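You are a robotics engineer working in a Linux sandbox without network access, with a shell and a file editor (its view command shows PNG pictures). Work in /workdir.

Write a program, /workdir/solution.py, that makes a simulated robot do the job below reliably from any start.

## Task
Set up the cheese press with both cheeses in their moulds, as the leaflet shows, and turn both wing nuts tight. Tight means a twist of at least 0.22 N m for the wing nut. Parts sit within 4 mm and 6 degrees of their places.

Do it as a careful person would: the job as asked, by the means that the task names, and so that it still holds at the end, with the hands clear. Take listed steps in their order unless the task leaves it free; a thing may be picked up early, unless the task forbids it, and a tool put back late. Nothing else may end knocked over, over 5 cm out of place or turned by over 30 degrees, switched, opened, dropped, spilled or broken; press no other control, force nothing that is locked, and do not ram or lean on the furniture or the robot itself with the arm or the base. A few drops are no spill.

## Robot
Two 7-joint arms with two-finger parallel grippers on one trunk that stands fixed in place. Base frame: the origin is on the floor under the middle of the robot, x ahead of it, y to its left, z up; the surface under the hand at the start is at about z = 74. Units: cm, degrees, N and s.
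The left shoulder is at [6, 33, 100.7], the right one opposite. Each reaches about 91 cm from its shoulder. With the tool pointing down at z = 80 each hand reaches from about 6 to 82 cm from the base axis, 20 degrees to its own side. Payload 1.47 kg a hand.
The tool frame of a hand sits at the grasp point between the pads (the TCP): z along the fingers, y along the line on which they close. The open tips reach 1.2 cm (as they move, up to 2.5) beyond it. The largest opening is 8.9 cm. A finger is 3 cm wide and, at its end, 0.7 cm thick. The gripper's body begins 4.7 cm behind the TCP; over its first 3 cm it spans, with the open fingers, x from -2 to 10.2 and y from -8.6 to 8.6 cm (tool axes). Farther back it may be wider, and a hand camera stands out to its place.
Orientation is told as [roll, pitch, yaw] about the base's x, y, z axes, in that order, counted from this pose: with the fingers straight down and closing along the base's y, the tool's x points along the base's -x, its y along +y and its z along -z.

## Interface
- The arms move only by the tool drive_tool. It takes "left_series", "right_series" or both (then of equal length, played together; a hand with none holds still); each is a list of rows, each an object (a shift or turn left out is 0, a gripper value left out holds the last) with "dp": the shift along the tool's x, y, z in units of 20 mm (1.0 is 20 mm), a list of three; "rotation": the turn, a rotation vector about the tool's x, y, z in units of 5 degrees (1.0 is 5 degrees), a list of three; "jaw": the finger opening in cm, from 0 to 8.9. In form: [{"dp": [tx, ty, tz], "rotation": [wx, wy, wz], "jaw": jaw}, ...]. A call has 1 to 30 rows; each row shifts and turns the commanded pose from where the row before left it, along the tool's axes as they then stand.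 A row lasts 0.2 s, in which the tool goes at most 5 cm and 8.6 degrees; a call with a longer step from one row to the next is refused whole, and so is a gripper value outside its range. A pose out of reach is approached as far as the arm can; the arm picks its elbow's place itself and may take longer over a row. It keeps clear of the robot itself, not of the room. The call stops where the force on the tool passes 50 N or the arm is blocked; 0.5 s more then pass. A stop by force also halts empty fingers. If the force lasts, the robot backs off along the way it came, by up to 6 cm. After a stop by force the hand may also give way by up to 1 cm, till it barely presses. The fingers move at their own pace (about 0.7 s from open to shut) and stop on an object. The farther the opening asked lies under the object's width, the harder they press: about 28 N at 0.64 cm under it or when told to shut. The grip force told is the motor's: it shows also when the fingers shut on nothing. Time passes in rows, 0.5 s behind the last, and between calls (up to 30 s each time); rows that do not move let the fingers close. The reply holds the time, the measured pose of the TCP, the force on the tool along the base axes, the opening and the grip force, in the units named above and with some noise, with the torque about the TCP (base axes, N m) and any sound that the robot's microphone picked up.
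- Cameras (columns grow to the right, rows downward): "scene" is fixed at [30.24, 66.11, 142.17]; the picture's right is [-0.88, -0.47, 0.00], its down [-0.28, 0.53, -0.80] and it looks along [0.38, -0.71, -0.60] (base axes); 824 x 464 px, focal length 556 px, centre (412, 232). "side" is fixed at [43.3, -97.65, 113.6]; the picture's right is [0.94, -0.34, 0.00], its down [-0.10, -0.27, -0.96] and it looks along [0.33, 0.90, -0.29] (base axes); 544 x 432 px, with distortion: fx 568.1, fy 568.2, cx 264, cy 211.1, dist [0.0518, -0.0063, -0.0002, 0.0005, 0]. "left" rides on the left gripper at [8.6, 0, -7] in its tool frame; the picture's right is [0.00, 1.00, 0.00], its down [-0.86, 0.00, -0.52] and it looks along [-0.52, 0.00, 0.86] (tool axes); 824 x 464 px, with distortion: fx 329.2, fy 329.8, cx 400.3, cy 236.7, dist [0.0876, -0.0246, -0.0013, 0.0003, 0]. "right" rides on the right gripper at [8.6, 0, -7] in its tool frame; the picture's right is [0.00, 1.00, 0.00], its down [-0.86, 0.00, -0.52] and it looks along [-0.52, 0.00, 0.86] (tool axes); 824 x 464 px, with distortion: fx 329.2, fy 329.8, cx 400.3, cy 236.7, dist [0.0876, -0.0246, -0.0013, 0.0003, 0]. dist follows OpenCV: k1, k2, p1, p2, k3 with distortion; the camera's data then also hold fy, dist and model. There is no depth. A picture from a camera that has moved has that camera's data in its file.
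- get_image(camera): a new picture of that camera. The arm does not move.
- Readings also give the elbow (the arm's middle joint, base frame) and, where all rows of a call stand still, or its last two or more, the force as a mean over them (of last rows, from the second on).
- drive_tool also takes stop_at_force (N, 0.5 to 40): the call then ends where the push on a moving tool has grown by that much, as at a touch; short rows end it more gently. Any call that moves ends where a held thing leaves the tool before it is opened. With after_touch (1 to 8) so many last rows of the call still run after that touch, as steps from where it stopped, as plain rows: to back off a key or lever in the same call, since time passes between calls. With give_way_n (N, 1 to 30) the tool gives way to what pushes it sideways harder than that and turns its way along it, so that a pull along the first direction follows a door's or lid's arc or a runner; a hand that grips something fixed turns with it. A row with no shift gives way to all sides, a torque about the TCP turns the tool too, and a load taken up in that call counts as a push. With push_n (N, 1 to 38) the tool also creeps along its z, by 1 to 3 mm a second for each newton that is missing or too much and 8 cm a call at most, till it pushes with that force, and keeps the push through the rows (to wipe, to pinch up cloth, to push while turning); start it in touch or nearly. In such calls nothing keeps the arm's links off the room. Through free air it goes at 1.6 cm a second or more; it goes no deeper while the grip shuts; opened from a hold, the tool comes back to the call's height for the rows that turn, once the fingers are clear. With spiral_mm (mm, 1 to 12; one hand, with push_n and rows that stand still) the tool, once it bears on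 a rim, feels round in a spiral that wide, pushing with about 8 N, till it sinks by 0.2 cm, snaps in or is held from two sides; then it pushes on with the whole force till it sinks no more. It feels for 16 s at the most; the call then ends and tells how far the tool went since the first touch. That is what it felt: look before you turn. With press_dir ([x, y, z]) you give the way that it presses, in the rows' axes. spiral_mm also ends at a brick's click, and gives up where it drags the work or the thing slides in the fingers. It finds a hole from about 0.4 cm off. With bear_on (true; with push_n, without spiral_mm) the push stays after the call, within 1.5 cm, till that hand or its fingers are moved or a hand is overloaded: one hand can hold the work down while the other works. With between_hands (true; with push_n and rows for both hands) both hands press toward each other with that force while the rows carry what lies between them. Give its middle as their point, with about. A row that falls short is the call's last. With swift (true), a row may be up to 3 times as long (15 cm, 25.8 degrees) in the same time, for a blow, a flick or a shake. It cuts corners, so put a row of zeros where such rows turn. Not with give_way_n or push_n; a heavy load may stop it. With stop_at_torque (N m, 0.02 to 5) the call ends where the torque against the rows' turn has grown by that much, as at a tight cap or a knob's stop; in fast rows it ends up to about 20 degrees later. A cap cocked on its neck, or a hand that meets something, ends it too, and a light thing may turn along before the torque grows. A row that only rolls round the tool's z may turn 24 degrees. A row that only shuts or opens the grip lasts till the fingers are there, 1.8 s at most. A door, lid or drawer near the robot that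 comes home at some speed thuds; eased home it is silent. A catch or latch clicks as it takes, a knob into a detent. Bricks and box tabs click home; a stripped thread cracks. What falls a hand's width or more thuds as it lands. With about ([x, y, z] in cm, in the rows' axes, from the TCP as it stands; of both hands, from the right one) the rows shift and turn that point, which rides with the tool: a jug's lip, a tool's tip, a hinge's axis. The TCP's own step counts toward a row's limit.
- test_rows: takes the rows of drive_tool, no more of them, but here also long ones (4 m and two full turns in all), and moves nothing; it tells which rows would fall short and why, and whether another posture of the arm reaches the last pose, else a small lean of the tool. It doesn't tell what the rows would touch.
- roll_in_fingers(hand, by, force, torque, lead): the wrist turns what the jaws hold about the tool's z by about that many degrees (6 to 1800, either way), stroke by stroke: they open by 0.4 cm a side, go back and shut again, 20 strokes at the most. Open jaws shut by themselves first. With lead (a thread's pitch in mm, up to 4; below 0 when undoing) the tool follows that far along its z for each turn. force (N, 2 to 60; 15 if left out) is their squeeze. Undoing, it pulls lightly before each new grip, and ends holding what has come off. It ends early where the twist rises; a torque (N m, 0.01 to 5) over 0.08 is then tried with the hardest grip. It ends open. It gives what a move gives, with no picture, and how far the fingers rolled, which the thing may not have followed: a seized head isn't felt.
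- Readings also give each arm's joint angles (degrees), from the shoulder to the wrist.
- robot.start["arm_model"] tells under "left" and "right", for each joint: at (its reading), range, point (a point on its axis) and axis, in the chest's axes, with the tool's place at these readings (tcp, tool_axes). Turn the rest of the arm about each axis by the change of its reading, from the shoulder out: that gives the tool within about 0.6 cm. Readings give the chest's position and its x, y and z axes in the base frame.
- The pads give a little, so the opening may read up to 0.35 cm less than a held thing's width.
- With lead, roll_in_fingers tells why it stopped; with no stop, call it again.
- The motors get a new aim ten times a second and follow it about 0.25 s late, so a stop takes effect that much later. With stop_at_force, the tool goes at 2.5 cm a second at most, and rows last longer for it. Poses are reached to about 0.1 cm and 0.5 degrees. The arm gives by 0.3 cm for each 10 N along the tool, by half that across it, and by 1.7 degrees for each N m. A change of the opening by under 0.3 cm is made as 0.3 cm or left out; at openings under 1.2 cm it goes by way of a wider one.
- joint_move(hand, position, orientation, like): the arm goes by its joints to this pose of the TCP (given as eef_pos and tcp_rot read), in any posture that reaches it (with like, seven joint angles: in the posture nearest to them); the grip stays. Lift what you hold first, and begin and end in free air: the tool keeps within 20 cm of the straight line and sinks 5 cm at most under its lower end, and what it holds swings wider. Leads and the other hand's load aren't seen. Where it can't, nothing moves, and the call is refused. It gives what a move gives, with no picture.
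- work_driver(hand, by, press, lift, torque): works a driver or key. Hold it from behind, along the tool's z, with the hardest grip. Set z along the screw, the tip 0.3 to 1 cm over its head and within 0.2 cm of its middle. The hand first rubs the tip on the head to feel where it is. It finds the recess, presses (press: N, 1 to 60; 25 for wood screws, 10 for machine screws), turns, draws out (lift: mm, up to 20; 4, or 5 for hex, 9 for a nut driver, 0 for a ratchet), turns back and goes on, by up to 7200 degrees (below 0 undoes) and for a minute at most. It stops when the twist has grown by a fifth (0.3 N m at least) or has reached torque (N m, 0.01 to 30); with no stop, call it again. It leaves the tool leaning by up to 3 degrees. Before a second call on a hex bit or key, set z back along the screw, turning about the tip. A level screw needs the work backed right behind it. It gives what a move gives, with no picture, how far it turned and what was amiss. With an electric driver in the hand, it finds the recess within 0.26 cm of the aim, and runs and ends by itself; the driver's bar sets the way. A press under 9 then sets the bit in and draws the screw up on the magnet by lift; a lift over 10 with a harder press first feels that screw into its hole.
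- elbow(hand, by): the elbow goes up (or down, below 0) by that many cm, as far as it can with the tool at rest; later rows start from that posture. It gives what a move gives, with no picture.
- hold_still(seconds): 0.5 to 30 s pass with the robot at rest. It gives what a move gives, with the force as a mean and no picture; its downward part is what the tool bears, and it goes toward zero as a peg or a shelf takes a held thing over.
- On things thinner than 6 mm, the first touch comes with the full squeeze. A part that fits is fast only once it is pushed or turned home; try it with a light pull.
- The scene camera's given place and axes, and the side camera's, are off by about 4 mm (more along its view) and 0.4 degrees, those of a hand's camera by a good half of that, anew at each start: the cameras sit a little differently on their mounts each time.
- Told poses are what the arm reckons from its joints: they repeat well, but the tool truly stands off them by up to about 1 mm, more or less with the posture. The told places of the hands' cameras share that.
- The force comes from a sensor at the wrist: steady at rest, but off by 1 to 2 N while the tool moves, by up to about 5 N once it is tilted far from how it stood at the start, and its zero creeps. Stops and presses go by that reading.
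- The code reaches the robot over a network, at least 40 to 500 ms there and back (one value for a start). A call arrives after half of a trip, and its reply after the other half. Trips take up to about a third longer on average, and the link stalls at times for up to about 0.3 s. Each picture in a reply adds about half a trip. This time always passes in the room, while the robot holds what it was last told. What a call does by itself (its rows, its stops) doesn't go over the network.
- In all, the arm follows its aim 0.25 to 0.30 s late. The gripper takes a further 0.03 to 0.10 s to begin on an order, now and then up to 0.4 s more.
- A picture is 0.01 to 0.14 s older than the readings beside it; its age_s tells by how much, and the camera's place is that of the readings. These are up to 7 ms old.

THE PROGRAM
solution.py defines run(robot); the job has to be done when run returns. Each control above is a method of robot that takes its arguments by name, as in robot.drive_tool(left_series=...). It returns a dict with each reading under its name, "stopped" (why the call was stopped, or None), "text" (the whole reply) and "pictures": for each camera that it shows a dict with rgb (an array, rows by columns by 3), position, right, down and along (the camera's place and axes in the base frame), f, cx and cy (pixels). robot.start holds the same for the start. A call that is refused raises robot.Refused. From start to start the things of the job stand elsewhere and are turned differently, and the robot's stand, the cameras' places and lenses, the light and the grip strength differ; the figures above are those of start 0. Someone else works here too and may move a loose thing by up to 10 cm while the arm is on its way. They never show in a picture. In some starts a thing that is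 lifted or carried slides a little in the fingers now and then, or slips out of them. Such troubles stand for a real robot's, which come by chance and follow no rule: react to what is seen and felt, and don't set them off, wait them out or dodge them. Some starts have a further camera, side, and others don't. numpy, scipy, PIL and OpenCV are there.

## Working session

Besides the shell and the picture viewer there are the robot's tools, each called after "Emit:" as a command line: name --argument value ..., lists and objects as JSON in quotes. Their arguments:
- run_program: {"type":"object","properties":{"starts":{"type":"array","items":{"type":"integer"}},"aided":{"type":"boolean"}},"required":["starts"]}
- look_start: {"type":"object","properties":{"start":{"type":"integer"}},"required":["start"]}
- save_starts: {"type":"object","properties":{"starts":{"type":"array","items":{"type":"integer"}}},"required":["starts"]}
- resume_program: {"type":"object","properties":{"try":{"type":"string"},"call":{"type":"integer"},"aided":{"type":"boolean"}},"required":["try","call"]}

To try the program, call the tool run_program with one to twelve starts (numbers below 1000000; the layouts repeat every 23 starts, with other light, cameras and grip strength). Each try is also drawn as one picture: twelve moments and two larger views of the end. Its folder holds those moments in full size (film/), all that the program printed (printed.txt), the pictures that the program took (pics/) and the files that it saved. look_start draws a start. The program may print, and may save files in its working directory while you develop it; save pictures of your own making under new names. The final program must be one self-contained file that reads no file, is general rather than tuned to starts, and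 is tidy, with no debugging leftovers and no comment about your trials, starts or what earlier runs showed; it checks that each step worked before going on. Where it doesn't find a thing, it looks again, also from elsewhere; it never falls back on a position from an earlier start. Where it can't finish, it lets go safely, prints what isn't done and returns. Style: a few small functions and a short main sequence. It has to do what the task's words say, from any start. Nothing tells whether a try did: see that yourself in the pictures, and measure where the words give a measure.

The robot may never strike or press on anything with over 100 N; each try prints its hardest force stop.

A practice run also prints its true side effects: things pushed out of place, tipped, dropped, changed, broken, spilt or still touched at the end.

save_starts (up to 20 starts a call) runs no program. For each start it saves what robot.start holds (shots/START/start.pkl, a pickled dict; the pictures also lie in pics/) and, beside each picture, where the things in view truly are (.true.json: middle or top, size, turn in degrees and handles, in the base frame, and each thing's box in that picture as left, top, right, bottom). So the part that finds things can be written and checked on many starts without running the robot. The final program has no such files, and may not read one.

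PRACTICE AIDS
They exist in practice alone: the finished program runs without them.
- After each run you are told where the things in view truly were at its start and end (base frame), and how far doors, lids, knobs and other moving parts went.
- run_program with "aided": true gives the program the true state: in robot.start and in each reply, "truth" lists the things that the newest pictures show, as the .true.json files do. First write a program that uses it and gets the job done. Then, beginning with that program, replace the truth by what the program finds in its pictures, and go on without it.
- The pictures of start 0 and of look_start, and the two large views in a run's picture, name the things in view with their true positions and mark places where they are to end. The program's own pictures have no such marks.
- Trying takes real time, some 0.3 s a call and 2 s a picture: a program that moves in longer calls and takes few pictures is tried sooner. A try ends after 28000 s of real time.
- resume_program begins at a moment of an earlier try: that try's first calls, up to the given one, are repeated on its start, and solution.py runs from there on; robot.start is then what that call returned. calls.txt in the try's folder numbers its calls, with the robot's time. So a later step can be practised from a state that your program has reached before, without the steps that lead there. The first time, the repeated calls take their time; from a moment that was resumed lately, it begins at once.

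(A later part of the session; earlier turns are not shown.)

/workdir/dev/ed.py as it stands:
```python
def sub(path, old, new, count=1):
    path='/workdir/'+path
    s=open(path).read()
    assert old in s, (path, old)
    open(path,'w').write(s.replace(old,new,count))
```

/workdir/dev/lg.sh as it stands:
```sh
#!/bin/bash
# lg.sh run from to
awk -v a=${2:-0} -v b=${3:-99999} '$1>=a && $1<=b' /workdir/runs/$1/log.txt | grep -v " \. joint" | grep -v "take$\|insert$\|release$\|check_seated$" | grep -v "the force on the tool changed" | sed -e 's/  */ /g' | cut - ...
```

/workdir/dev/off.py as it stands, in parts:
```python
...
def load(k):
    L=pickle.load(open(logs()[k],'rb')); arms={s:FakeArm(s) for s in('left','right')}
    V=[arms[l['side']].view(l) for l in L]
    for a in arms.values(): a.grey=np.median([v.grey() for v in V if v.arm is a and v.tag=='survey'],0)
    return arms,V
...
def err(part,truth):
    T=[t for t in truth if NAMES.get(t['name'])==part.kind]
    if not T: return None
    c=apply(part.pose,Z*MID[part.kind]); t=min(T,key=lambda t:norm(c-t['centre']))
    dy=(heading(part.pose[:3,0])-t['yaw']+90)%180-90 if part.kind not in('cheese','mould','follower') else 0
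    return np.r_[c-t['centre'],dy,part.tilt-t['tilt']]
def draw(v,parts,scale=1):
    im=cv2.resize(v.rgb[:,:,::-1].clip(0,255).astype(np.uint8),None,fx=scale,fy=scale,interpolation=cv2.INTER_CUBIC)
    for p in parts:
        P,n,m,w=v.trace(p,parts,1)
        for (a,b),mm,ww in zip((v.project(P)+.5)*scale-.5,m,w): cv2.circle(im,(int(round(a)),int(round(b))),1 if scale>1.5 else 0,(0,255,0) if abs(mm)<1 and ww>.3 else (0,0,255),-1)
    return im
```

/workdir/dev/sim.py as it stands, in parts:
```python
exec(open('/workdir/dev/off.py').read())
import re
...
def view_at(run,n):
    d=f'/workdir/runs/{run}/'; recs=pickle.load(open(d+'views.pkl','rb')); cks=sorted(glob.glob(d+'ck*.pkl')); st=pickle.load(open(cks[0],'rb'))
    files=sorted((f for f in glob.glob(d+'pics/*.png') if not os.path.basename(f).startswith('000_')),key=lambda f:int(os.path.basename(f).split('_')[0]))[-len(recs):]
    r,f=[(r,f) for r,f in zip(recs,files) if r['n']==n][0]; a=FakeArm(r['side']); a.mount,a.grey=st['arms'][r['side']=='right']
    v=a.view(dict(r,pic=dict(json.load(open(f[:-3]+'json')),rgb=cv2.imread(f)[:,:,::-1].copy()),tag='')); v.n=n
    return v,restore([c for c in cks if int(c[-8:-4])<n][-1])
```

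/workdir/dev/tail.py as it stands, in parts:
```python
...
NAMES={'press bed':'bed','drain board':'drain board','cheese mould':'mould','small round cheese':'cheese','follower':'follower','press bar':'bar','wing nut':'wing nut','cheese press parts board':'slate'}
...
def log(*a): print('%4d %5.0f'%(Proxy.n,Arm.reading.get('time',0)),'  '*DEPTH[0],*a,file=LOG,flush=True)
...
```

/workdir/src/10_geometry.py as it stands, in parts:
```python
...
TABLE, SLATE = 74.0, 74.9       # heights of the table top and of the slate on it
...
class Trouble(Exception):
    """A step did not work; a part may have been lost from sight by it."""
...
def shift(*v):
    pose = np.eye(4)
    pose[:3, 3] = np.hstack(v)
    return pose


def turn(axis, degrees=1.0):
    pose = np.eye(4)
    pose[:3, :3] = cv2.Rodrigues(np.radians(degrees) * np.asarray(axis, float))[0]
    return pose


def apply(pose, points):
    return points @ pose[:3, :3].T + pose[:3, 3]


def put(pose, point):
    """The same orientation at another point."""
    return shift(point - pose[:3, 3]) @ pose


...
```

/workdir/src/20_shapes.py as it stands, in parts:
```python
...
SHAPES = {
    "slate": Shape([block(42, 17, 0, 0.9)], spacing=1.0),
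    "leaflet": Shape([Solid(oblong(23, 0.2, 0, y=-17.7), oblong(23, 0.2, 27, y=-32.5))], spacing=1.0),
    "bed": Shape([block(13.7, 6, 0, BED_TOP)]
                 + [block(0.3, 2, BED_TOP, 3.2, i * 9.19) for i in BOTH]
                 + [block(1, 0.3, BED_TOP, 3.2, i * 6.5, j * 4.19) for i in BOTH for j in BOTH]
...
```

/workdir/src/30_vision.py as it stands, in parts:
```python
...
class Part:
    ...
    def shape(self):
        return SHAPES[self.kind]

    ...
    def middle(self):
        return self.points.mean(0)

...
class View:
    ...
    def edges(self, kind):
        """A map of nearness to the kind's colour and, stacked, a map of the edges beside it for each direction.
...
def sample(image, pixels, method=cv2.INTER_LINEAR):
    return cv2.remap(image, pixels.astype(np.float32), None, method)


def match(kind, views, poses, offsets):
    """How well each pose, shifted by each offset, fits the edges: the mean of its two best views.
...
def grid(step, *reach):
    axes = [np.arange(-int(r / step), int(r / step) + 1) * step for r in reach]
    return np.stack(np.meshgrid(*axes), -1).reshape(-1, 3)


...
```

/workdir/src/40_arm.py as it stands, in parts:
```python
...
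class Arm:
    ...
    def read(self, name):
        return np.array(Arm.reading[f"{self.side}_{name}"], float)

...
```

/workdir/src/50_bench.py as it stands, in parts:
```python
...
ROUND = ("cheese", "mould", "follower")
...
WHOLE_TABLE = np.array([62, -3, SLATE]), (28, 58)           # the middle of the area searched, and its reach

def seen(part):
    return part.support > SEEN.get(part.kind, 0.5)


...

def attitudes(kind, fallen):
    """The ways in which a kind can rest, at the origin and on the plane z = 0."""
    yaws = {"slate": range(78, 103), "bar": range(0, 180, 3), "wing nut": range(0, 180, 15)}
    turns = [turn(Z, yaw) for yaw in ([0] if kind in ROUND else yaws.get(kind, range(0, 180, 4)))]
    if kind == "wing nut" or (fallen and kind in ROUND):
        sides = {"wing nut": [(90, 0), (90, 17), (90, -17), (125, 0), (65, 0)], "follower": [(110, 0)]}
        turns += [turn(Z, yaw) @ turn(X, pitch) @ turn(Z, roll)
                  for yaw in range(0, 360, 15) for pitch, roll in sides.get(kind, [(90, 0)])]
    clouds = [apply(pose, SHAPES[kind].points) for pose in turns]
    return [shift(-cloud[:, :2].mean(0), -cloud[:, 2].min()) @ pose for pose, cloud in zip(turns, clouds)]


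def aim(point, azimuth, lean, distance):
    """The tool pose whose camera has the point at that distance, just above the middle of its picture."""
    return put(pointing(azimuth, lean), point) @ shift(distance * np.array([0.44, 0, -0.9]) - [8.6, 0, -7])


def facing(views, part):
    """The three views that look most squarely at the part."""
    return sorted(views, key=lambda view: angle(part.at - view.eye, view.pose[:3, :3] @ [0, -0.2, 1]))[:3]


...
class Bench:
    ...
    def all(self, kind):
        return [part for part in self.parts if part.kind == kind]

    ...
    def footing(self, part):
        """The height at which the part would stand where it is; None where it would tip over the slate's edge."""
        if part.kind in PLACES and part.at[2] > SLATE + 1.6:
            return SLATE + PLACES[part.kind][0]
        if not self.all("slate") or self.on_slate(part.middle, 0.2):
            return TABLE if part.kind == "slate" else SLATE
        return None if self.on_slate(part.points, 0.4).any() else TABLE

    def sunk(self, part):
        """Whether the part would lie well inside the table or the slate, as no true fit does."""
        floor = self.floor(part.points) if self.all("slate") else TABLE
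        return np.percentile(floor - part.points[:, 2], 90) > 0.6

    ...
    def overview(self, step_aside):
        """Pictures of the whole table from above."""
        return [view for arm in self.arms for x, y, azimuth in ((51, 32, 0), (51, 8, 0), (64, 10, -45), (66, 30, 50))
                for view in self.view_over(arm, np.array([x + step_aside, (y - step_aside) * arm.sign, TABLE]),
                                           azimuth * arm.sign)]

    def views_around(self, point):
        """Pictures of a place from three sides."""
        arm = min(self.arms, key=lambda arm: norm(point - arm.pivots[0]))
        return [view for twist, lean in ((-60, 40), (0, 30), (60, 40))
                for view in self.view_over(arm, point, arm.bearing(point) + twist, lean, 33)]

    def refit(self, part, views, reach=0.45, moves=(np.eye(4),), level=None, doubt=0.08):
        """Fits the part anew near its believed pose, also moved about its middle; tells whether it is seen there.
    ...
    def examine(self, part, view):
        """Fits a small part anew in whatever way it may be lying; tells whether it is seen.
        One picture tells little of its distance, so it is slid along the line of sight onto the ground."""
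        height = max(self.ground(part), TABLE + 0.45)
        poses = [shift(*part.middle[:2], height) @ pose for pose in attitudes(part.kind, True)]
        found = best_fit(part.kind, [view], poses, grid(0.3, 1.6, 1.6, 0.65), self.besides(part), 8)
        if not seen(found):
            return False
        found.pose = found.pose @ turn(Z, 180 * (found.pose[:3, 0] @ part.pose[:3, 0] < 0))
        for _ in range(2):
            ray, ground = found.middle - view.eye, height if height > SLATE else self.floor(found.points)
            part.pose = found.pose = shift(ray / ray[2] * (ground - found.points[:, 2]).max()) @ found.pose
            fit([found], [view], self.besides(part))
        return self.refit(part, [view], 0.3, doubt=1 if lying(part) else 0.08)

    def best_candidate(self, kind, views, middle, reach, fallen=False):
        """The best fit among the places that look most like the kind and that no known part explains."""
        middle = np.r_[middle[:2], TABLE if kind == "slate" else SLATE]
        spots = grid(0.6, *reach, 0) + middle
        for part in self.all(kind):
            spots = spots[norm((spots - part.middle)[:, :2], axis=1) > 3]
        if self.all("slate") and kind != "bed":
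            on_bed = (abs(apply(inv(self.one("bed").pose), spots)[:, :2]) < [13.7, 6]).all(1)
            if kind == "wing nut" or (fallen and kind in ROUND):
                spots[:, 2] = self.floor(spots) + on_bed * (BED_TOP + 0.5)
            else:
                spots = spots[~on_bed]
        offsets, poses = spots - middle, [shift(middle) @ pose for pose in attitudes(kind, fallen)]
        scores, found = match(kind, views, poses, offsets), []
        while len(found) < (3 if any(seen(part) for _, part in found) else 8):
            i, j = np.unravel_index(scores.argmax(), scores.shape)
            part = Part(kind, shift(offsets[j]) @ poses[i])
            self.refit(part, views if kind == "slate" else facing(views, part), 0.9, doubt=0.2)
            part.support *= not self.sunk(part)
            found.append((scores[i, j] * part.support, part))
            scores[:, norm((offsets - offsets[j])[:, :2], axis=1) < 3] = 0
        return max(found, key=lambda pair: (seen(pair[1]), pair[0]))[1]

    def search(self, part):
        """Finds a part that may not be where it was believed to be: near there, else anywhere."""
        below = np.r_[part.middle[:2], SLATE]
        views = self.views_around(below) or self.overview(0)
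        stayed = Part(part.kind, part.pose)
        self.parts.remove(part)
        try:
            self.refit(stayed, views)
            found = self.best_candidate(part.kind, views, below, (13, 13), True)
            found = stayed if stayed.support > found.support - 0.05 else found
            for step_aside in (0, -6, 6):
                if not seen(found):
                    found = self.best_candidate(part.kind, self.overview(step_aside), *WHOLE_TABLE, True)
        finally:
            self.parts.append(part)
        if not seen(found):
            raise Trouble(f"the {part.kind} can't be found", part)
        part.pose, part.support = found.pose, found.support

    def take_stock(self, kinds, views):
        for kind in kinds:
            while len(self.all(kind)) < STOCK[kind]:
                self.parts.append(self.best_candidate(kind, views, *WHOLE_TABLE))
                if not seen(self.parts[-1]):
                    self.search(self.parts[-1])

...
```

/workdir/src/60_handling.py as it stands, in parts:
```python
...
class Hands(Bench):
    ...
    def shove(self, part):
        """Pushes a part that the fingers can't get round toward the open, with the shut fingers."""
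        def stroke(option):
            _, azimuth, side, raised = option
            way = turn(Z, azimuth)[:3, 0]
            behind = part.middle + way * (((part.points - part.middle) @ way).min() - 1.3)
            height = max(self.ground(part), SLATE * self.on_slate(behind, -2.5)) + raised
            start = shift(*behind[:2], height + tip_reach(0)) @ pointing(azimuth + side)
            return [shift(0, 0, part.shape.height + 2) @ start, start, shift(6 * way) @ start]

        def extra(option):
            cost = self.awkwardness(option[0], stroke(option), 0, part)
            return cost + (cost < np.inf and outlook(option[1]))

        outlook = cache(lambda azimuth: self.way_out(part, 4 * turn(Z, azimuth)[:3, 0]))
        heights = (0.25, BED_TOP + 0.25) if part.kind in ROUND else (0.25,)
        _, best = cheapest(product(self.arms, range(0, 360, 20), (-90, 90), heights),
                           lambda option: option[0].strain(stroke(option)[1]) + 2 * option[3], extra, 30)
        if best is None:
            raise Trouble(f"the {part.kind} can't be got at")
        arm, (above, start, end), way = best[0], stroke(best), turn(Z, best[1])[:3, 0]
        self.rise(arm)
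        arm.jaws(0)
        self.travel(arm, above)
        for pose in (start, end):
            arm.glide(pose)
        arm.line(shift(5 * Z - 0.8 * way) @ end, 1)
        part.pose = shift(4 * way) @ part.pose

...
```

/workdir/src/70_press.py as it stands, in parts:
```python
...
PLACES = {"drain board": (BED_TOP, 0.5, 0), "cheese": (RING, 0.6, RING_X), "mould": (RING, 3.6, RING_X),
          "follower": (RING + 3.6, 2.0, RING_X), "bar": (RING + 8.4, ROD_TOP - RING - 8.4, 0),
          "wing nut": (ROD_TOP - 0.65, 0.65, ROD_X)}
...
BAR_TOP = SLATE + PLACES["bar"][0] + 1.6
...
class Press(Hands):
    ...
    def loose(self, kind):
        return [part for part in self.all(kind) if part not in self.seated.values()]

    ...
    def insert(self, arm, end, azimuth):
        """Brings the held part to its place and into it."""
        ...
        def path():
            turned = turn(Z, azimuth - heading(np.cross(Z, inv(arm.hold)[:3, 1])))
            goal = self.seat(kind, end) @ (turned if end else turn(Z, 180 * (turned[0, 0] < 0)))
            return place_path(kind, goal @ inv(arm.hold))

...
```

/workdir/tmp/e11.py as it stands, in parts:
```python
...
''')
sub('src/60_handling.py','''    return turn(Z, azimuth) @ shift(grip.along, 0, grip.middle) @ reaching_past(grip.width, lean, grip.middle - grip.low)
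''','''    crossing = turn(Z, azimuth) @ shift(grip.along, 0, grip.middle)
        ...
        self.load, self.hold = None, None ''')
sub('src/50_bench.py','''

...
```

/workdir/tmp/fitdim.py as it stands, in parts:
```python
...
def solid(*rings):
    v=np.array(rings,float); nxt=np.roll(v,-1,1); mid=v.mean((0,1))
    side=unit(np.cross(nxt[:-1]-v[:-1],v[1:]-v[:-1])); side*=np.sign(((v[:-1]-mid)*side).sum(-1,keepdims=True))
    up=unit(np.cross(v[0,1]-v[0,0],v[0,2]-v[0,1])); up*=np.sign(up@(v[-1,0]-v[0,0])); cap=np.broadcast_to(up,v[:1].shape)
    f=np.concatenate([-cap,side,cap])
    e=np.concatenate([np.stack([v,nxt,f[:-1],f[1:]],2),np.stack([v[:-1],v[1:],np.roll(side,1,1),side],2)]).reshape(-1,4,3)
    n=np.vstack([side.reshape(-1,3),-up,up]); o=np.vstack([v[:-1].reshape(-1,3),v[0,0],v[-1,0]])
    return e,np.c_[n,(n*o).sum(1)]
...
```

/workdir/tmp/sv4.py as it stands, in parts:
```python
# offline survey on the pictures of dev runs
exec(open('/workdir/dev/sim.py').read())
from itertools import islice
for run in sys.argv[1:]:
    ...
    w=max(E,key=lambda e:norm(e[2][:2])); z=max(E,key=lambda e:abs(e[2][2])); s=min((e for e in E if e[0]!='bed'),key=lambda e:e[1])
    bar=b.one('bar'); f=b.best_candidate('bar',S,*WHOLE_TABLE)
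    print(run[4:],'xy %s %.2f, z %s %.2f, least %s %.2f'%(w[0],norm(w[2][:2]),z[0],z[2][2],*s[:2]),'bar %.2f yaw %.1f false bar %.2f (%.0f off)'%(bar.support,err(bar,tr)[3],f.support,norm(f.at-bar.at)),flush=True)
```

View /workdir/tmp/a.png

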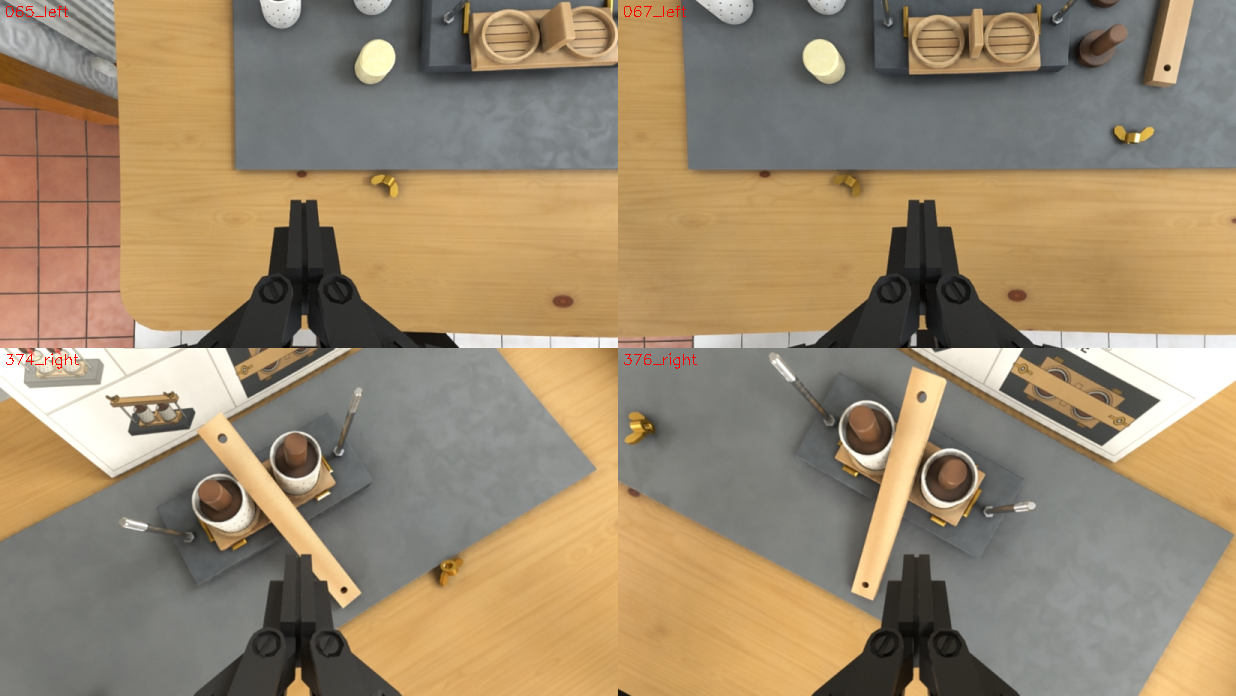

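```bash
cd /workdir && cat > tmp/e12.py <<'E'
import sys; sys.path.insert(0,'/workdir/dev')
from ed import sub
f='src/50_bench.py'
s=open('/workdir/'+f).read()
a=s.index('def attitudes('); b=s.index('def aim(')
s=s[:a]+'''def attitudes(kind, fallen=False, propped=False):
    """The ways in which a kind can rest, at the origin and on the plane z = 0: as it is laid out, also fallen over,
    or also propped up by other things."""
    yaws = {"slate": range(78, 103), "bar": range(0, 180, 3), "wing nut": range(0, 180, 15)}
    turns = [turn(Z, yaw) for yaw in ([0] if kind in ROUND else yaws.get(kind, range(0, 180, 4)))]
    slants = FALLEN.get(kind, []) * (fallen or kind == "wing nut") + PROPPED.get(kind, []) * propped
    step = {"bar": 3, "drain board": 6}.get(kind, 15)
    turns += [turn(Z, yaw) @ slant for yaw in range(0, 360, step) for slant in slants]
    clouds = [apply(pose, SHAPES[kind].points) for pose in turns]
    return [shift(-cloud[:, :2].mean(0), -cloud[:, 2].min()) @ pose for pose, cloud in zip(turns, clouds)]


def cells(points):
    """Where points lie in a map of the table with five cells to the cm."""
    return (points[..., :2] + [0, 80]) * 5


'''+s[b:]
a=s.index('    def best_candidate('); b=s.index('    def search(')
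s=s[:a]+'''    def relief(self, kind):
        """A map of the heights at which a part of the kind would meet something from above."""
        heights = np.full((800, 600), TABLE if kind == "slate" or self.all("slate") else SLATE, np.float32)
        solids = [apply(part.pose, solid.edges[:, 0]) for part in self.parts for solid in part.shape.solids]
        for corners in sorted(solids * (kind in PLACES), key=lambda corners: corners[:, 2].max()):
            cv2.fillConvexPoly(heights, cv2.convexHull(cells(corners).round().astype(np.int32)), corners[:, 2].max())
        return cv2.erode(heights, np.ones((5, 5)))

    def best_candidate(self, kind, views, middle, reach, poses, ceiling):
        """The best fit among the places that look most like the kind and that no known part explains. Each of the
        poses is lowered onto each place, and counts if it touches down under the ceiling."""
        spots, relief = grid(0.6, *reach, 0) + [*middle[:2], 0], self.relief(kind)
        for part in self.all(kind):
            spots = spots[norm((spots - part.middle)[:, :2], axis=1) > 3]
        scores, bests, found = np.zeros(len(spots)), np.zeros((len(spots), 4, 4)), []
        outline = SHAPES[kind].points[::len(SHAPES[kind].points) // 80]
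        for pose in poses:
            points = apply(pose, outline)
            spots[:, 2] = (sample(relief, cells(spots[:, None] + points), cv2.INTER_NEAREST) - points[:, 2]).max(1)
            low = np.flatnonzero(spots[:, 2] < ceiling)
            score = match(kind, views, [pose], spots[low])[0]
            better = low[score > scores[low]]
            scores[low], bests[better] = np.maximum(scores[low], score), pose
            bests[better, :3, 3] += spots[better]
        while len(found) < (3 if any(seen(part) for _, part in found) else 8):
            best = scores.argmax()
            part = Part(kind, bests[best])
            self.refit(part, views if kind == "slate" else facing(views, part), 0.9, doubt=0.2)
            part.support *= not self.sunk(part)
            found.append((scores[best] * part.support, part))
            scores[norm((spots - spots[best])[:, :2], axis=1) < 3] = 0
        return max(found, key=lambda pair: (seen(pair[1]), pair[0]))[1]

'''+s[b:]
open('/workdir/'+f,'w').write(s)
sub(f,'''

def seen(part):''','''FALLEN = {"cheese": [turn(X, 90)], "mould": [turn(X, 90)], "follower": [turn(X, 110)],
          "wing nut": [turn(X, a) @ turn(Z, b) for a, b in ((90, 0), (90, 17), (90, -17), (125, 0), (65, 0))]}
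PROPPED = {**dict.fromkeys(["cheese", "mould"], [turn(X, a) for a in range(15, 90, 15)]),
           "follower": [turn(X, a) for a in range(20, 181, 20)],
           "bar": [turn(Y, a) @ turn(X, b) for a in range(0, 45, 4) for b in (0, 30, 90, 150)],
           "drain board": [turn(Y, a) @ turn(X, b) for a in (0, 8, 16, 24) for b in range(-30, 31, 10)]}


def seen(part):''')
sub(f,'''        if part.kind in PLACES and part.at[2] > SLATE + 1.6:
            return SLATE + PLACES[part.kind][0]
''','''        if part.at[2] > SLATE + 1.6:
            return SLATE + PLACES[part.kind][0] if part.kind in ROUND else None
''')
sub(f,'''self.best_candidate(part.kind, views, below, (13, 13), True)''','''self.best_candidate(part.kind, views, below, (13, 13), attitudes(part.kind, True, True), BAR_TOP + 0.5)''')
sub(f,'''self.best_candidate(part.kind, self.overview(step_aside), *WHOLE_TABLE, True)''','''self.best_candidate(part.kind, self.overview(step_aside), *WHOLE_TABLE, attitudes(part.kind, True), SLATE + 4)''')
sub(f,'''self.best_candidate(kind, views, *WHOLE_TABLE))''','''self.best_candidate(kind, views, *WHOLE_TABLE, attitudes(kind), SLATE + 0.5))''')
E
python3 tmp/e12.py; cat > tmp/s1.py <<'E'
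# offline: the near search on the pictures of dev runs
exec(open('/workdir/dev/sim.py').read())
for run in sys.argv[1:]:
    run,_,only=run.partition(':')
    L=open(f'/workdir/runs/{run}/log.txt').read().split('\n'); recs=pickle.load(open(f'/workdir/runs/{run}/views.pkl','rb')); done=0
    for i,l in enumerate(L):
        m=re.match(r'\s*(\d+)\s+\d+\s+search (.*)',l)
        if not m or int(m[1])<30 or (only and m[1] not in only.split(',')): continue
        n,kind=int(m[1]),m[2]
        r=next((re.search(r'^\s*(\d+).*refit \D*\[(.*?)\]',x) for x in L[i:i+12] if ' refit ' in x),None)
        ns=[x['n'] for x in recs if n<x['n']<=int(r[1])]
        V=[view_at(run,k) for k in ns]; p=V[0][1]; V=[v for v,_ in V]
        for v in V: v.arm=V[0].arm
        at=np.array(r[2].split(),float); tr=list({(t['name'],tuple(t['centre'])):t for v in V for t in v.rec['truth']}.values())
        def off(q): e=err(q,tr); return 99 if e is None else norm(e[:3])
        lost=max(p.loose(kind) or p.all(kind),key=lambda q:(0.6<off(q)<99 or off(q)==99,-norm(q.at-at)*0+min(off(q),5)))
        p.parts.remove(lost); t=time.time()
        f=p.best_candidate(kind,V,np.r_[at[:2],SLATE],(13,13),attitudes(kind,True,True),BAR_TOP+0.5); t=time.time()-t
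        p.parts.append(f); g=p.best_candidate(kind,V,np.r_[at[:2],SLATE],(13,13),attitudes(kind,True,True),BAR_TOP+0.5)
        print(run[:3],run[9:],n,kind,f.at,'t%.0f s%.2f'%(f.tilt,f.support),'err',err(f,tr),'| next %.2f'%g.support,'%.0fs'%t,flush=True)
E
export OMP_NUM_THREADS=1; (python3 tmp/s1.py 029_start13:42 029_start5:42 029_start7:43 029_start9:43 029_start0 > tmp/o1.txt 2>&1 &) ; timeout 550 python3 tmp/s1.py 029_start1:328,51,93,154,199,264  > tmp/o2.txt 2>&1; sleep 20; cat tmp/o1.txt tmp/o2.txt
```

```text
029 13 42 drain board [65.44  0.54 78.21] t9 s0.78 err [-0.06  0.05 -0.01  0.14  0.16] | next 0.40 28s
029 5 42 drain board [65.35  0.49 78.24] t9 s0.80 err [-0.04 -0.01  0.01  0.29  0.44] | next 0.33 25s
029 7 43 drain board [60.45  0.52 78.3 ] t9 s0.82 err [ 0.03 -0.08  0.08  0.14 -0.41] | next 0.43 23s
029 9 43 drain board [59.93 -9.17 78.34] t9 s0.80 err [ 0.03 -0.07  0.12 -0.02  0.02] | next 0.39 19s
029 1 51 drain board [61.8   0.39 78.19] t6 s0.80 err [-0.01 -0.11  0.08 -0.18 -1.04] | next 0.41 27s
029 1 93 cheese [60.67 33.47 74.9 ] t0 s0.95 err [   0.07   -0.03    0.      0.   -180.  ] | next 0.38 2s
029 1 154 mould [65.26 16.96 75.63] t15 s0.51 err [ 0.18 -0.74  0.63  0.   15.  ] | next 0.34 2s
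029 1 199 mould [48.72  3.15 74.9 ] t0 s0.93 err [  -0.08   -0.05    0.      0.   -180.  ] | next 0.28 2s
029 1 264 follower [64.02  5.09 84.2 ] t0 s0.49 err [-0.08 -0.11  2.    0.    0.  ] | next 0.30 5s
029 1 328 bar [58.79 -0.15 80.31] t23 s0.89 err [  -0.13   -0.17    0.05   -0.01 -133.73] | next 0.36 64s
```

```bash
cd /workdir && tail -n +5 tmp/o1.txt; bash dev/lg.sh 029_start1 150 168 | cut -c1-150; export OMP_NUM_THREADS=1; cat > tmp/d3.py <<'E'
exec(open('/workdir/dev/sim.py').read())
run='029_start1'; recs=pickle.load(open(f'/workdir/runs/{run}/views.pkl','rb')); ns=[x['n'] for x in recs if 154<x['n']<=161]
V=[view_at(run,k) for k in ns]; p=V[0][1]; V=[v for v,_ in V]; tr=V[1].rec['truth']
for m in p.all('mould'): print(m.at,err(m,tr))
print([(t['centre'],t['tilt']) for t in tr if 'mould' in t['name']])
cv2.imwrite('tmp/a.png',np.hstack([draw(v,p.parts)[:,150:680] for v in V]))
E
python3 tmp/d3.py
```

```text
 152 351 FORCED DROP mould [66.86 17.49 95.03]
 153 351 heard: thud
 154 354 TROUBLE in insert the mould slipped out of the fingers
 154 354 recover
 154 354 search mould
 160 363 refit mould [66.83 17.25 95.01] y0.9 t0.3 s0.19 err [ 1.93 -1.13 20.11] yaw 0.0 tilt 0
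 160 363 candidate mould [64.9 18.26 74.9 ] y1.7 t0.0 s0.61 err [ 0. -0.14 0. ] yaw 0.0 tilt 0
 160 363 == mould -1
 160 363 plan ('left', array([64.9 , 18.26, 74.9 ]), (25, 300, 195))
 165 378 refit mould [64.91 18.21 74.9 ] y0.1 t0.0 s0.86 err [ 0.01 -0.19 0. ] yaw 0.0 tilt 0
[67.77 22.13 74.9 ] [2.87 3.73 0.   0.   0.  ]
[71.74 36.46 74.9 ] [ 0.14 -0.04  0.    0.    0.  ]
[([64.9, 18.4, 77.7], 0), ([71.6, 36.5, 77.7], 0)]
```

```bash
cd /workdir && export OMP_NUM_THREADS=1; cat >> tmp/d3.py <<'E'
p.parts.remove(p.all('mould')[0])
for v in V: v.arm=V[0].arm
m=Part('mould',shift(64.9,18.3,74.9)); p.refit(m,V); print(m.at,m.tilt,m.support)
f=p.best_candidate('mould',V,np.r_[66.8,17.2,SLATE],(13,13),attitudes('mould',True,True),BAR_TOP+0.5); print(f.at,f.tilt,f.support)
cv2.imwrite('tmp/a.png',np.vstack([np.hstack([draw(v,p.parts+[q],2)[200:620,580:1060] for v in V]) for q in (m,f)]))
E
python3 tmp/d3.py; cat tmp/o1.txt | tail -3; ps aux | grep s1.py | head -3
```

```text
[67.77 22.13 74.9 ] [2.87 3.73 0.   0.   0.  ]
[71.74 36.46 74.9 ] [ 0.14 -0.04  0.    0.    0.  ]
[([64.9, 18.4, 77.7], 0), ([71.6, 36.5, 77.7], 0)]
[64.9  18.26 74.9 ] 2.551125301562523e-06 0.60465115
[65.26 16.96 75.63] 14.999998141580974 0.5014949
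029 7 43 drain board [60.45  0.52 78.3 ] t9 s0.82 err [ 0.03 -0.08  0.08  0.14 -0.41] | next 0.43 23s
029 9 43 drain board [59.93 -9.17 78.34] t9 s0.80 err [ 0.03 -0.07  0.12 -0.02  0.02] | next 0.39 19s
029 0 40 drain board [50.22 -3.83 74.9 ] t0 s0.85 err [ 0.02 -0.03 -0.   -0.26  0.  ] | next 0.57 18s
agent    24641  0.0  0.0   4320  2596 ?        S    01:03   0:00 grep s1.py
```

View /workdir/tmp/a.png

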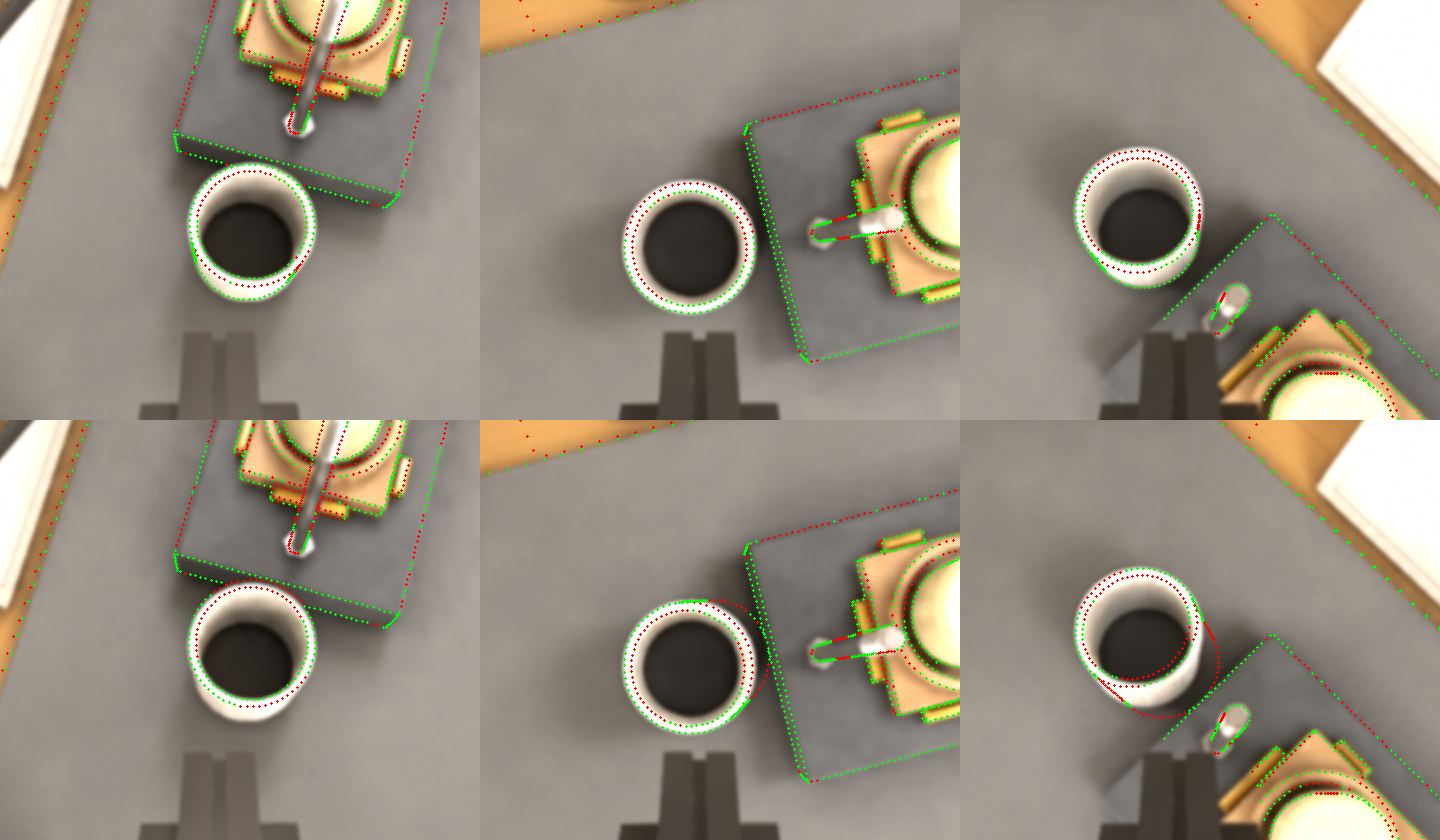

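```bash
cd /workdir && pkill -f s1.py; cat > tmp/e13.py <<'E'
import sys; sys.path.insert(0,'/workdir/dev')
from ed import sub
f='src/50_bench.py'
s=open('/workdir/'+f).read()
a=s.index('FALLEN = {'); b=s.index('def seen(')
s=s[:a]+'''# The slants in which parts may rest: as they are laid out, fallen over, or propped up by other things
LAID_OUT = {"wing nut": [turn(X, a) @ turn(Z, b) for a, b in ((90, 0), (90, 17), (90, -17), (125, 0), (65, 0))]}
FALLEN = {**LAID_OUT, "cheese": [turn(X, 90)], "mould": [turn(X, 90)], "follower": [turn(X, 110)]}
PROPPED = {**dict.fromkeys(["cheese", "mould"], [turn(X, a) for a in range(15, 90, 15)]),
           "follower": [turn(X, a) for a in range(20, 181, 20)],
           "bar": [turn(Y, a) @ turn(X, b) for a in range(0, 45, 4) for b in (-30, 0, 30, 90)],
           "drain board": [turn(Y, a) @ turn(X, b) for a in (0, 8, 16, 24) for b in range(-30, 31, 10)]}


'''+s[b:]
a=s.index('def attitudes('); b=s.index('    clouds = [')
s=s[:a]+'''def attitudes(kind, slants):
    """The poses of a kind, upright or in one of its slants, at the origin and on the plane z = 0."""
    yaws = {"slate": range(78, 103), "bar": range(0, 180, 3), "wing nut": range(0, 180, 15)}
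    turns = [turn(Z, yaw) for yaw in ([0] if kind in ROUND else yaws.get(kind, range(0, 180, 4)))]
    step = {"bar": 3, "drain board": 6}.get(kind, 15)
    turns += [turn(Z, yaw) @ slant for yaw in range(0, 360, step) for slant in slants.get(kind, ())]
'''+s[b:]
a=s.index('    def search('); b=s.index('    def take_stock(')
s=s[:a]+'''    def search(self, part):
        """Finds a part that may not be where it was believed to be: near there, else anywhere."""
        below, found = np.r_[part.middle[:2], SLATE], Part(part.kind, part.pose)
        views = self.views_around(below) or self.overview(0)
        self.parts.remove(part)
        try:
            self.refit(found, views)
            for slants in (FALLEN, PROPPED):
                if found.support < 0.8:
                    rival = self.best_candidate(part.kind, views, (below, (13, 13)), slants, 14)
                    found = rival if rival.support > found.support + 0.05 else found
            for step_aside in (0, -6, 6):
                if not seen(found):
                    found = self.best_candidate(part.kind, self.overview(step_aside), WHOLE_TABLE, FALLEN, 4)
        finally:
            self.parts.append(part)
        if not seen(found):
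            raise Trouble(f"the {part.kind} can't be found", part)
        part.pose, part.support = found.pose, found.support

'''+s[b:]
open('/workdir/'+f,'w').write(s)
sub(f,'attitudes(part.kind, True)]','attitudes(part.kind, FALLEN)]')
sub(f,'*WHOLE_TABLE, attitudes(kind), SLATE + 0.5))','WHOLE_TABLE, LAID_OUT, 0.5))')
sub(f,'''    def best_candidate(self, kind, views, middle, reach, poses, ceiling):
        """The best fit among the places that look most like the kind and that no known part explains. Each of the
        poses is lowered onto each place, and counts if it touches down under the ceiling."""
        spots, relief = grid(0.6, *reach, 0) + [*middle[:2], 0], self.relief(kind)
''','''    def best_candidate(self, kind, views, area, slants, highest):
        """The best fit among the spots that look most like the kind and that no known part explains. Each attitude
        is lowered onto each spot of the area, and counts if it touches down no higher than that over the slate."""
        spots, relief = area[0] + grid(0.6, *area[1], 0), self.relief(kind)
''')
sub(f,'for pose in poses:\n            points = apply(pose, outline)','for pose in attitudes(kind, slants):\n            points = apply(pose, outline)')
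sub(f,'spots[:, 2] < ceiling','spots[:, 2] < SLATE + highest')
sub('src/60_handling.py','''can't be got at")''','''can't be got at", part)''')
E
python3 tmp/e13.py; sed -i "s/b.best_candidate('bar',S,\*WHOLE_TABLE)/b.best_candidate('bar',S,WHOLE_TABLE,LAID_OUT,0.5)/" tmp/sv4.py
python3 - <<'E'
s=open('/workdir/tmp/s1.py').read()
a=s.index("        p.parts.remove(lost)")
s=s[:a]+'''        lost.pose=put(lost.pose,at); t=time.time(); p.views_around=lambda x:V
        def ov(a): raise Trouble('overview')
        p.overview=ov
        try: p.search(lost); f=lost; print(run[:3],run[9:],n,kind,f.at,'t%.0f s%.2f'%(f.tilt,f.support),'err',err(f,tr),'%.0fs'%(time.time()-t),flush=True)
        except Trouble as e: print(run[:3],run[9:],n,kind,e,[(t['centre'],t['tilt']) for t in tr if NAMES.get(t['name'])==kind],flush=True)
'''
open('/workdir/tmp/s1.py','w').write(s)
E
export OMP_NUM_THREADS=1; (python3 tmp/s1.py 029_start13:42 029_start0 029_start1:328,154,264 028_start110 027_start103 027_start102 > tmp/o1.txt 2>&1 &) ; timeout 560 python3 tmp/sv4.py 027_start100 027_start102 027_start104 027_start106 027_start109 024_start35 024_start21 024_start6 021_start15 028_start116 028_start127 028_start113 > tmp/o2.txt 2>&1;  cat tmp/o1.txt tmp/o2.txt
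```

```text
029 13 42 drain board [65.44  0.54 78.21] t9 s0.78 err [-0.06  0.05 -0.01  0.14  0.15] 28s
029 0 40 drain board [50.22 -3.83 74.9 ] t0 s0.85 err [ 0.02 -0.03 -0.   -0.26  0.  ] 4s
029 0 84 cheese [ 56.04 -16.35  74.9 ] t0 s0.89 err [   0.04    0.05    0.      0.   -180.  ] 1s
029 0 127 cheese [64.04  5.63 74.9 ] t0 s0.96 err [ 0.04 -0.07  0.    0.    0.  ] 1s
029 1 154 mould [64.9  18.26 74.9 ] t0 s0.61 err [ 0.   -0.14  0.    0.    0.  ] 4s
029 1 264 follower [64.06  5.01 82.2 ] t0 s0.79 err [-0.04 -0.19  0.    0.    0.  ] 7s
029 1 328 bar [58.79 -0.15 80.31] t23 s0.89 err [  -0.13   -0.17    0.05   -0.01 -133.74] 68s
028 110 140 follower [ 58.79 -23.52  74.9 ] t0 s0.84 err [0.09 0.08 0.   0.   0.  ] 1s
028 110 241 wing nut [ 52.22 -16.16  74.9 ] t0 s0.93 err [0.02 0.04 0.   0.1  0.  ] 2s
Traceback (most recent call last):
  File "/workdir/tmp/s1.py", line 20, in <module>
    try: p.search(lost); f=lost; print(run[:3],run[9:],n,kind,f.at,'t%.0f s%.2f'%(f.tilt,f.support),'err',err(f,tr),'%.0fs'%(time.time()-t),flush=True)
         ~~~~~~~~^^^^^^
  File "/workdir/src/50_bench.py", line 273, in search
    rival = self.best_candidate(part.kind, views, (below, (13, 13)), slants, 14)
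  File "/workdir/src/50_bench.py", line 258, in best_candidate
    self.refit(part, views if kind == "slate" else facing(views, part), 0.9, doubt=0.2)
    ~~~~~~~~~~^^^^^^^^^^^^^^^^^^^^^^^^^^^^^^^^^^^^^^^^^^^^^^^^^^^^^^^^^^^^^^^^^^^^^^^^^
  File "/workdir/src/50_bench.py", line 193, in refit
    fit([stayed], views, others)
    ~~~^^^^^^^^^^^^^^^^^^^^^^^^^
  File "/workdir/src/30_vision.py", line 180, in fit
    traces = [(view, *view.trace(part, others, width)) for view in views]
                      ~~~~~~~~~~^^^^^^^^^^^^^^^^^^^^^
  File "/workdir/src/30_vision.py", line 111, in trace
    index = part.shape.seen_from(apply(inv(part.pose), self.eye))
                                       ~~~^^^^^^^^^^^
numpy.linalg.LinAlgError: Singular matrix
start100 xy follower 0.22, z wing nut 0.23, least wing nut 0.74 bar 0.79 yaw -0.1 false bar 0.33 (59 off)
start102 xy wing nut 0.27, z wing nut 0.25, least wing nut 0.60 bar 0.80 yaw -0.5 false bar 0.25 (21 off)
start104 xy wing nut 0.11, z cheese -0.13, least wing nut 0.68 bar 0.88 yaw 0.2 false bar 0.33 (28 off)
start106 xy wing nut 0.10, z slate 0.05, least mould 0.78 bar 0.81 yaw 0.2 false bar 0.18 (18 off)
start109 xy drain board 0.11, z mould 0.16, least wing nut 0.76 bar 0.90 yaw 0.1 false bar 0.23 (60 off)
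start35 xy wing nut 0.09, z cheese 0.13, least wing nut 0.61 bar 0.73 yaw -0.0 false bar 0.32 (29 off)
start21 xy wing nut 0.11, z drain board 0.12, least wing nut 0.76 bar 0.88 yaw 0.0 false bar 0.22 (43 off)
start6 xy mould 0.28, z mould 0.45, least mould 0.62 bar 0.84 yaw 0.4 false bar 0.32 (20 off)
start15 xy bar 0.09, z wing nut 0.15, least wing nut 0.79 bar 0.90 yaw 0.2 false bar 0.32 (37 off)
```

```bash
cd /workdir && python3 - <<'E'
import sys; sys.path.insert(0,'/workdir/dev')
from ed import sub
sub('src/50_bench.py','''            spots[:, 2] = (sample(relief, cells(spots[:, None] + points), cv2.INTER_NEAREST) - points[:, 2]).max(1)
            low = np.flatnonzero(spots[:, 2] < SLATE + highest)
            score = match(kind, views, [pose], spots[low])[0]
            better = low[score > scores[low]]
            scores[low], bests[better] = np.maximum(scores[low], score), pose
''','''            heights = (sample(relief, cells(spots[:, None] + points), cv2.INTER_NEAREST) - points[:, 2]).max(1)
            spots[:, 2] = np.minimum(heights, SLATE + highest)
            score = match(kind, views, [pose], spots)[0] * (heights < SLATE + highest)
            better = score >= scores
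            scores[better], bests[better] = score[better], pose
''')
E
cat tmp/o2.txt | tail -3; export OMP_NUM_THREADS=1; (python3 tmp/s1.py 028_start110:319 027_start103 027_start102 027_start108 024_start6 024_start35 024_start20 021_start19 020_start4 020_start3 029_start7:43 > tmp/o1.txt 2>&1 &) ; timeout 570 python3 tmp/sv4.py 028_start116 028_start127 028_start113 027_start102 028_start110 028_start111 028_start115 028_start121 > tmp/o2.txt 2>&1;  cat tmp/o1.txt tmp/o2.txt
```

```text
start21 xy wing nut 0.11, z drain board 0.12, least wing nut 0.76 bar 0.88 yaw 0.0 false bar 0.22 (43 off)
start6 xy mould 0.28, z mould 0.45, least mould 0.62 bar 0.84 yaw 0.4 false bar 0.32 (20 off)
start15 xy bar 0.09, z wing nut 0.15, least wing nut 0.79 bar 0.90 yaw 0.2 false bar 0.32 (37 off)
028 110 319 wing nut [65.11 49.53 75.56] t125 s0.69 err [-0.1  -0.07  0.07 -0.12  5.  ] 4s
027 103 189 bar [ 66.99 -37.62  74.9 ] t0 s0.86 err [-0.11  0.08  0.    0.44  0.  ] 2s
027 103 255 wing nut [ 56.03 -32.09  74.9 ] t0 s0.86 err [-0.07  0.01  0.   -0.24  0.  ] 2s
027 103 305 wing nut [36.71 -5.31 74.  ] t0 s0.86 err [-0.09 -0.01  0.   -0.08  0.  ] 2s
027 102 218 wing nut [ 52.66 -11.24  76.15] t87 s0.84 err [-0.12 -0.04  0.42  0.75 -3.2 ] 2s
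027 102 258 wing nut [45.76 -3.17 74.9 ] t0 s0.83 err [-0.14  0.03  0.   -0.29  0.  ] 2s
027 108 151 bed [68.96 -4.43 74.9 ] t0 s0.70 err [-0.04  0.07  0.05  0.02  0.  ] 6s
027 108 208 follower [ 67.54 -23.85  74.9 ] t0 s0.83 err [-0.16 -0.05  0.    0.    0.  ] 1s
027 108 299 wing nut [ 46.53 -30.88  74.9 ] t90 s0.83 err [ 0.04 -0.19 -0.    0.5   0.  ] 2s
027 108 350 wing nut [ 60.69 -35.05  75.8 ] t90 s0.85 err [ 0.02 -0.11 -0.    0.4   0.  ] 2s
024 6 55 cheese [69.05 33.23 74.9 ] t0 s0.79 err [0.15 0.03 0.   0.   0.  ] 2s
024 6 121 mould [72.37 24.49 77.8 ] t90 s0.73 err [ 0.04 -0.08  0.    0.    0.  ] 5s
024 6 154 mould [68.88  0.5  78.6 ] t0 s0.76 err [-0.02 -0.1   0.    0.    0.  ] 3s
024 6 284 bar [ 69.41 -26.85  74.9 ] t0 s0.73 err [ 0.01 -0.05  0.    0.16  0.  ] 56s
024 6 382 wing nut [56.88 16.83 76.46] t125 s0.54 err [ 0.   -0.12  0.07 -0.44  5.  ] 4s
024 6 435 wing nut overview [([38.0, 8.2, 74.8], 120), ([69.0, -6.1, 90.5], 0)]
024 35 36 drain board [47.03  5.68 74.9 ] t0 s0.81 err [ 0.03  0.08  0.   -0.35  0.  ] 3s
024 35 316 wing nut [38.72 19.28 74.  ] t0 s0.84 err [ 0.02 -0.02  0.    1.    0.  ] 2s
024 20 122 mould [68.5  46.47 74.9 ] t0 s0.87 err [0.   0.07 0.   0.   0.  ] 1s
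024 20 204 bar [ 63.52 -27.26  74.9 ] t0 s0.82 err [0.02 0.04 0.   0.33 0.  ] 1s
021 19 90 cheese [67.34  9.66 78.6 ] t0 s0.96 err [-0.06 -0.04  0.    0.    0.  ] 0s
021 19 264 wing nut [44.29 -2.55 74.6 ] t86 s0.83 err [-0.06 -0.07 -0.22 -0.04 -3.63] 2s
021 19 306 wing nut [39.48 -1.2  74.  ] t0 s0.81 err [-0.12 -0.    0.   -0.33  0.  ] 2s
021 19 323 wing nut [45.32 -5.57 75.56] t125 s0.75 err [-0.06  0.03  0.07  0.17  5.  ] 4s
021 19 360 wing nut [51.47 -6.54 75.8 ] t90 s0.88 err [-0.05  0.02 -0.   -0.15 -0.  ] 2s
021 19 390 wing nut [41.13 -5.11 74.9 ] t90 s0.83 err [-0.09 -0.02 -0.    1.63 -0.  ] 2s
021 19 431 wing nut [39.32 -7.   74.9 ] t90 s0.66 err [ 0.03  0.05 -0.   -3.93 -0.  ] 5s
021 19 459 wing nut [46.37 -2.31 74.9 ] t90 s0.80 err [-0.09 -0.04  0.   -0.47 -0.  ] 2s
020 4 125 mould [72.02  8.4  74.9 ] t0 s0.81 err [-0.08 -0.1   0.    0.    0.  ] 2s
020 4 185 follower [ 70.91 -29.93  74.9 ] t0 s0.78 err [ 0.11 -0.13  0.    0.    0.  ] 5s
020 4 223 bar [ 60.18 -45.26  74.9 ] t0 s0.84 err [ 0.08 -0.16  0.    0.23  0.  ] 2s
020 4 240 bar [ 60.97 -40.2   74.9 ] t0 s0.80 err [ 0.07 -0.1   0.   -0.2   0.  ] 2s
020 3 127 mould [72.68 18.44 77.8 ] t90 s0.95 err [-0.02  0.03  0.    0.   -0.  ] 1s
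020 3 237 follower [ 69.63 -30.3   74.9 ] t0 s0.72 err [-0.07  0.1   0.    0.    0.  ] 3s
020 3 254 follower [ 75.59 -19.23  77.53] t110 s0.79 err [ 0.05  0.12 -0.09  0.   -0.  ] 3s
029 7 43 drain board [60.45  0.52 78.3 ] t9 s0.80 err [ 0.04 -0.08  0.08  0.13 -0.22] 25s
SEARCH wing nut 0.47773317
start116 xy wing nut 0.18, z wing nut 0.20, least wing nut 0.48 bar 0.86 yaw -0.0 false bar 0.26 (3 off)
start127 xy wing nut 0.25, z wing nut 0.25, least wing nut 0.52 bar 0.92 yaw 0.1 false bar 0.28 (5 off)
start113 xy cheese 0.08, z slate 0.05, least wing nut 0.71 bar 0.86 yaw 0.0 false bar 0.29 (46 off)
start102 xy wing nut 0.27, z wing nut 0.25, least wing nut 0.60 bar 0.80 yaw -0.5 false bar 0.30 (44 off)
start110 xy wing nut 0.16, z slate 0.05, least wing nut 0.67 bar 0.97 yaw -0.1 false bar 0.34 (4 off)
start111 xy drain board 0.11, z slate 0.05, least wing nut 0.68 bar 0.93 yaw 0.3 false bar 0.36 (35 off)
start115 xy follower 0.37, z bed 0.05, least mould 0.69 bar 0.87 yaw 0.3 false bar 0.31 (34 off)
start121 xy mould 0.12, z mould 0.12, least wing nut 0.77 bar 0.85 yaw -0.5 false bar 0.83 (20 off)
```

```bash
cd /workdir && export OMP_NUM_THREADS=1; grep "candidate follower" runs/028_start115/log.txt | cut -c1-130; sed -e 's/^    print(run\[4:\].*/    print(f.at,f.tilt,heading(f.pose[:3,0]),f.support,b.one("slate").at,[len(v.trace(f,b.parts,1)[0]) for v in facing(S,f)],[len(v.trace(bar,b.parts,1)[0]) for v in facing(S,bar)],[(p.at,p.tilt,p.support,err(p,tr)) for p in b.all("follower")]); cv2.imwrite("tmp\/a%s.png"%run[-3:],np.hstack([draw(v,b.parts+[f]) for v in facing(S,f)[:2]]))/' tmp/sv4.py > tmp/sv6.py; python3 tmp/sv6.py 028_start115 & python3 tmp/sv6.py 028_start121; wait
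```

```text
  27    55  candidate follower [ 64.06 -30.81  74.9 ] y1.0 t0.0 s0.82 err [ 0.26 -0.01  0.  ] yaw 0.0 tilt 0
  27    55  candidate follower [ 74.86 -29.59  74.9 ] y-0.6 t0.0 s0.66 err [ 0.36 -0.09  0.  ] yaw 0.0 tilt 0
[ 50.11 -20.58  74.9 ] 2.8959400836797035e-07 90.04507647572552 0.8320891866460443 [65.5   5.48 74.  ] [117, 117, 118] [118, 82, 117] [(array([ 63.22, -15.62,  74.9 ]), np.float64(3.3964321990093743e-06), np.float32(0.80757684), array([ 0.02, -0.02,  0.  ,  0.  ,  0.  ])), (array([ 74.53, -14.5 ,  74.9 ]), np.float64(3.746941627297188e-06), np.float32(0.8515725), array([ 0.03, -0.  ,  0.  ,  0.  ,  0.  ]))]
[ 50.3  -21.93  74.9 ] 8.165388210357688e-07 90.08022964887788 0.31356385 [65.67 -9.52 74.  ] [118, 134, 117] [88, 58, 62] [(array([ 64.05, -30.8 ,  74.9 ]), np.float64(4.202062236606894e-06), np.float32(0.8527034), array([0.25, 0.  , 0.  , 0.  , 0.  ])), (array([ 74.86, -29.58,  74.9 ]), np.float64(1.3847295312995584e-06), np.float32(0.7412692), array([ 0.36, -0.08,  0.  ,  0.  ,  0.  ]))]
```

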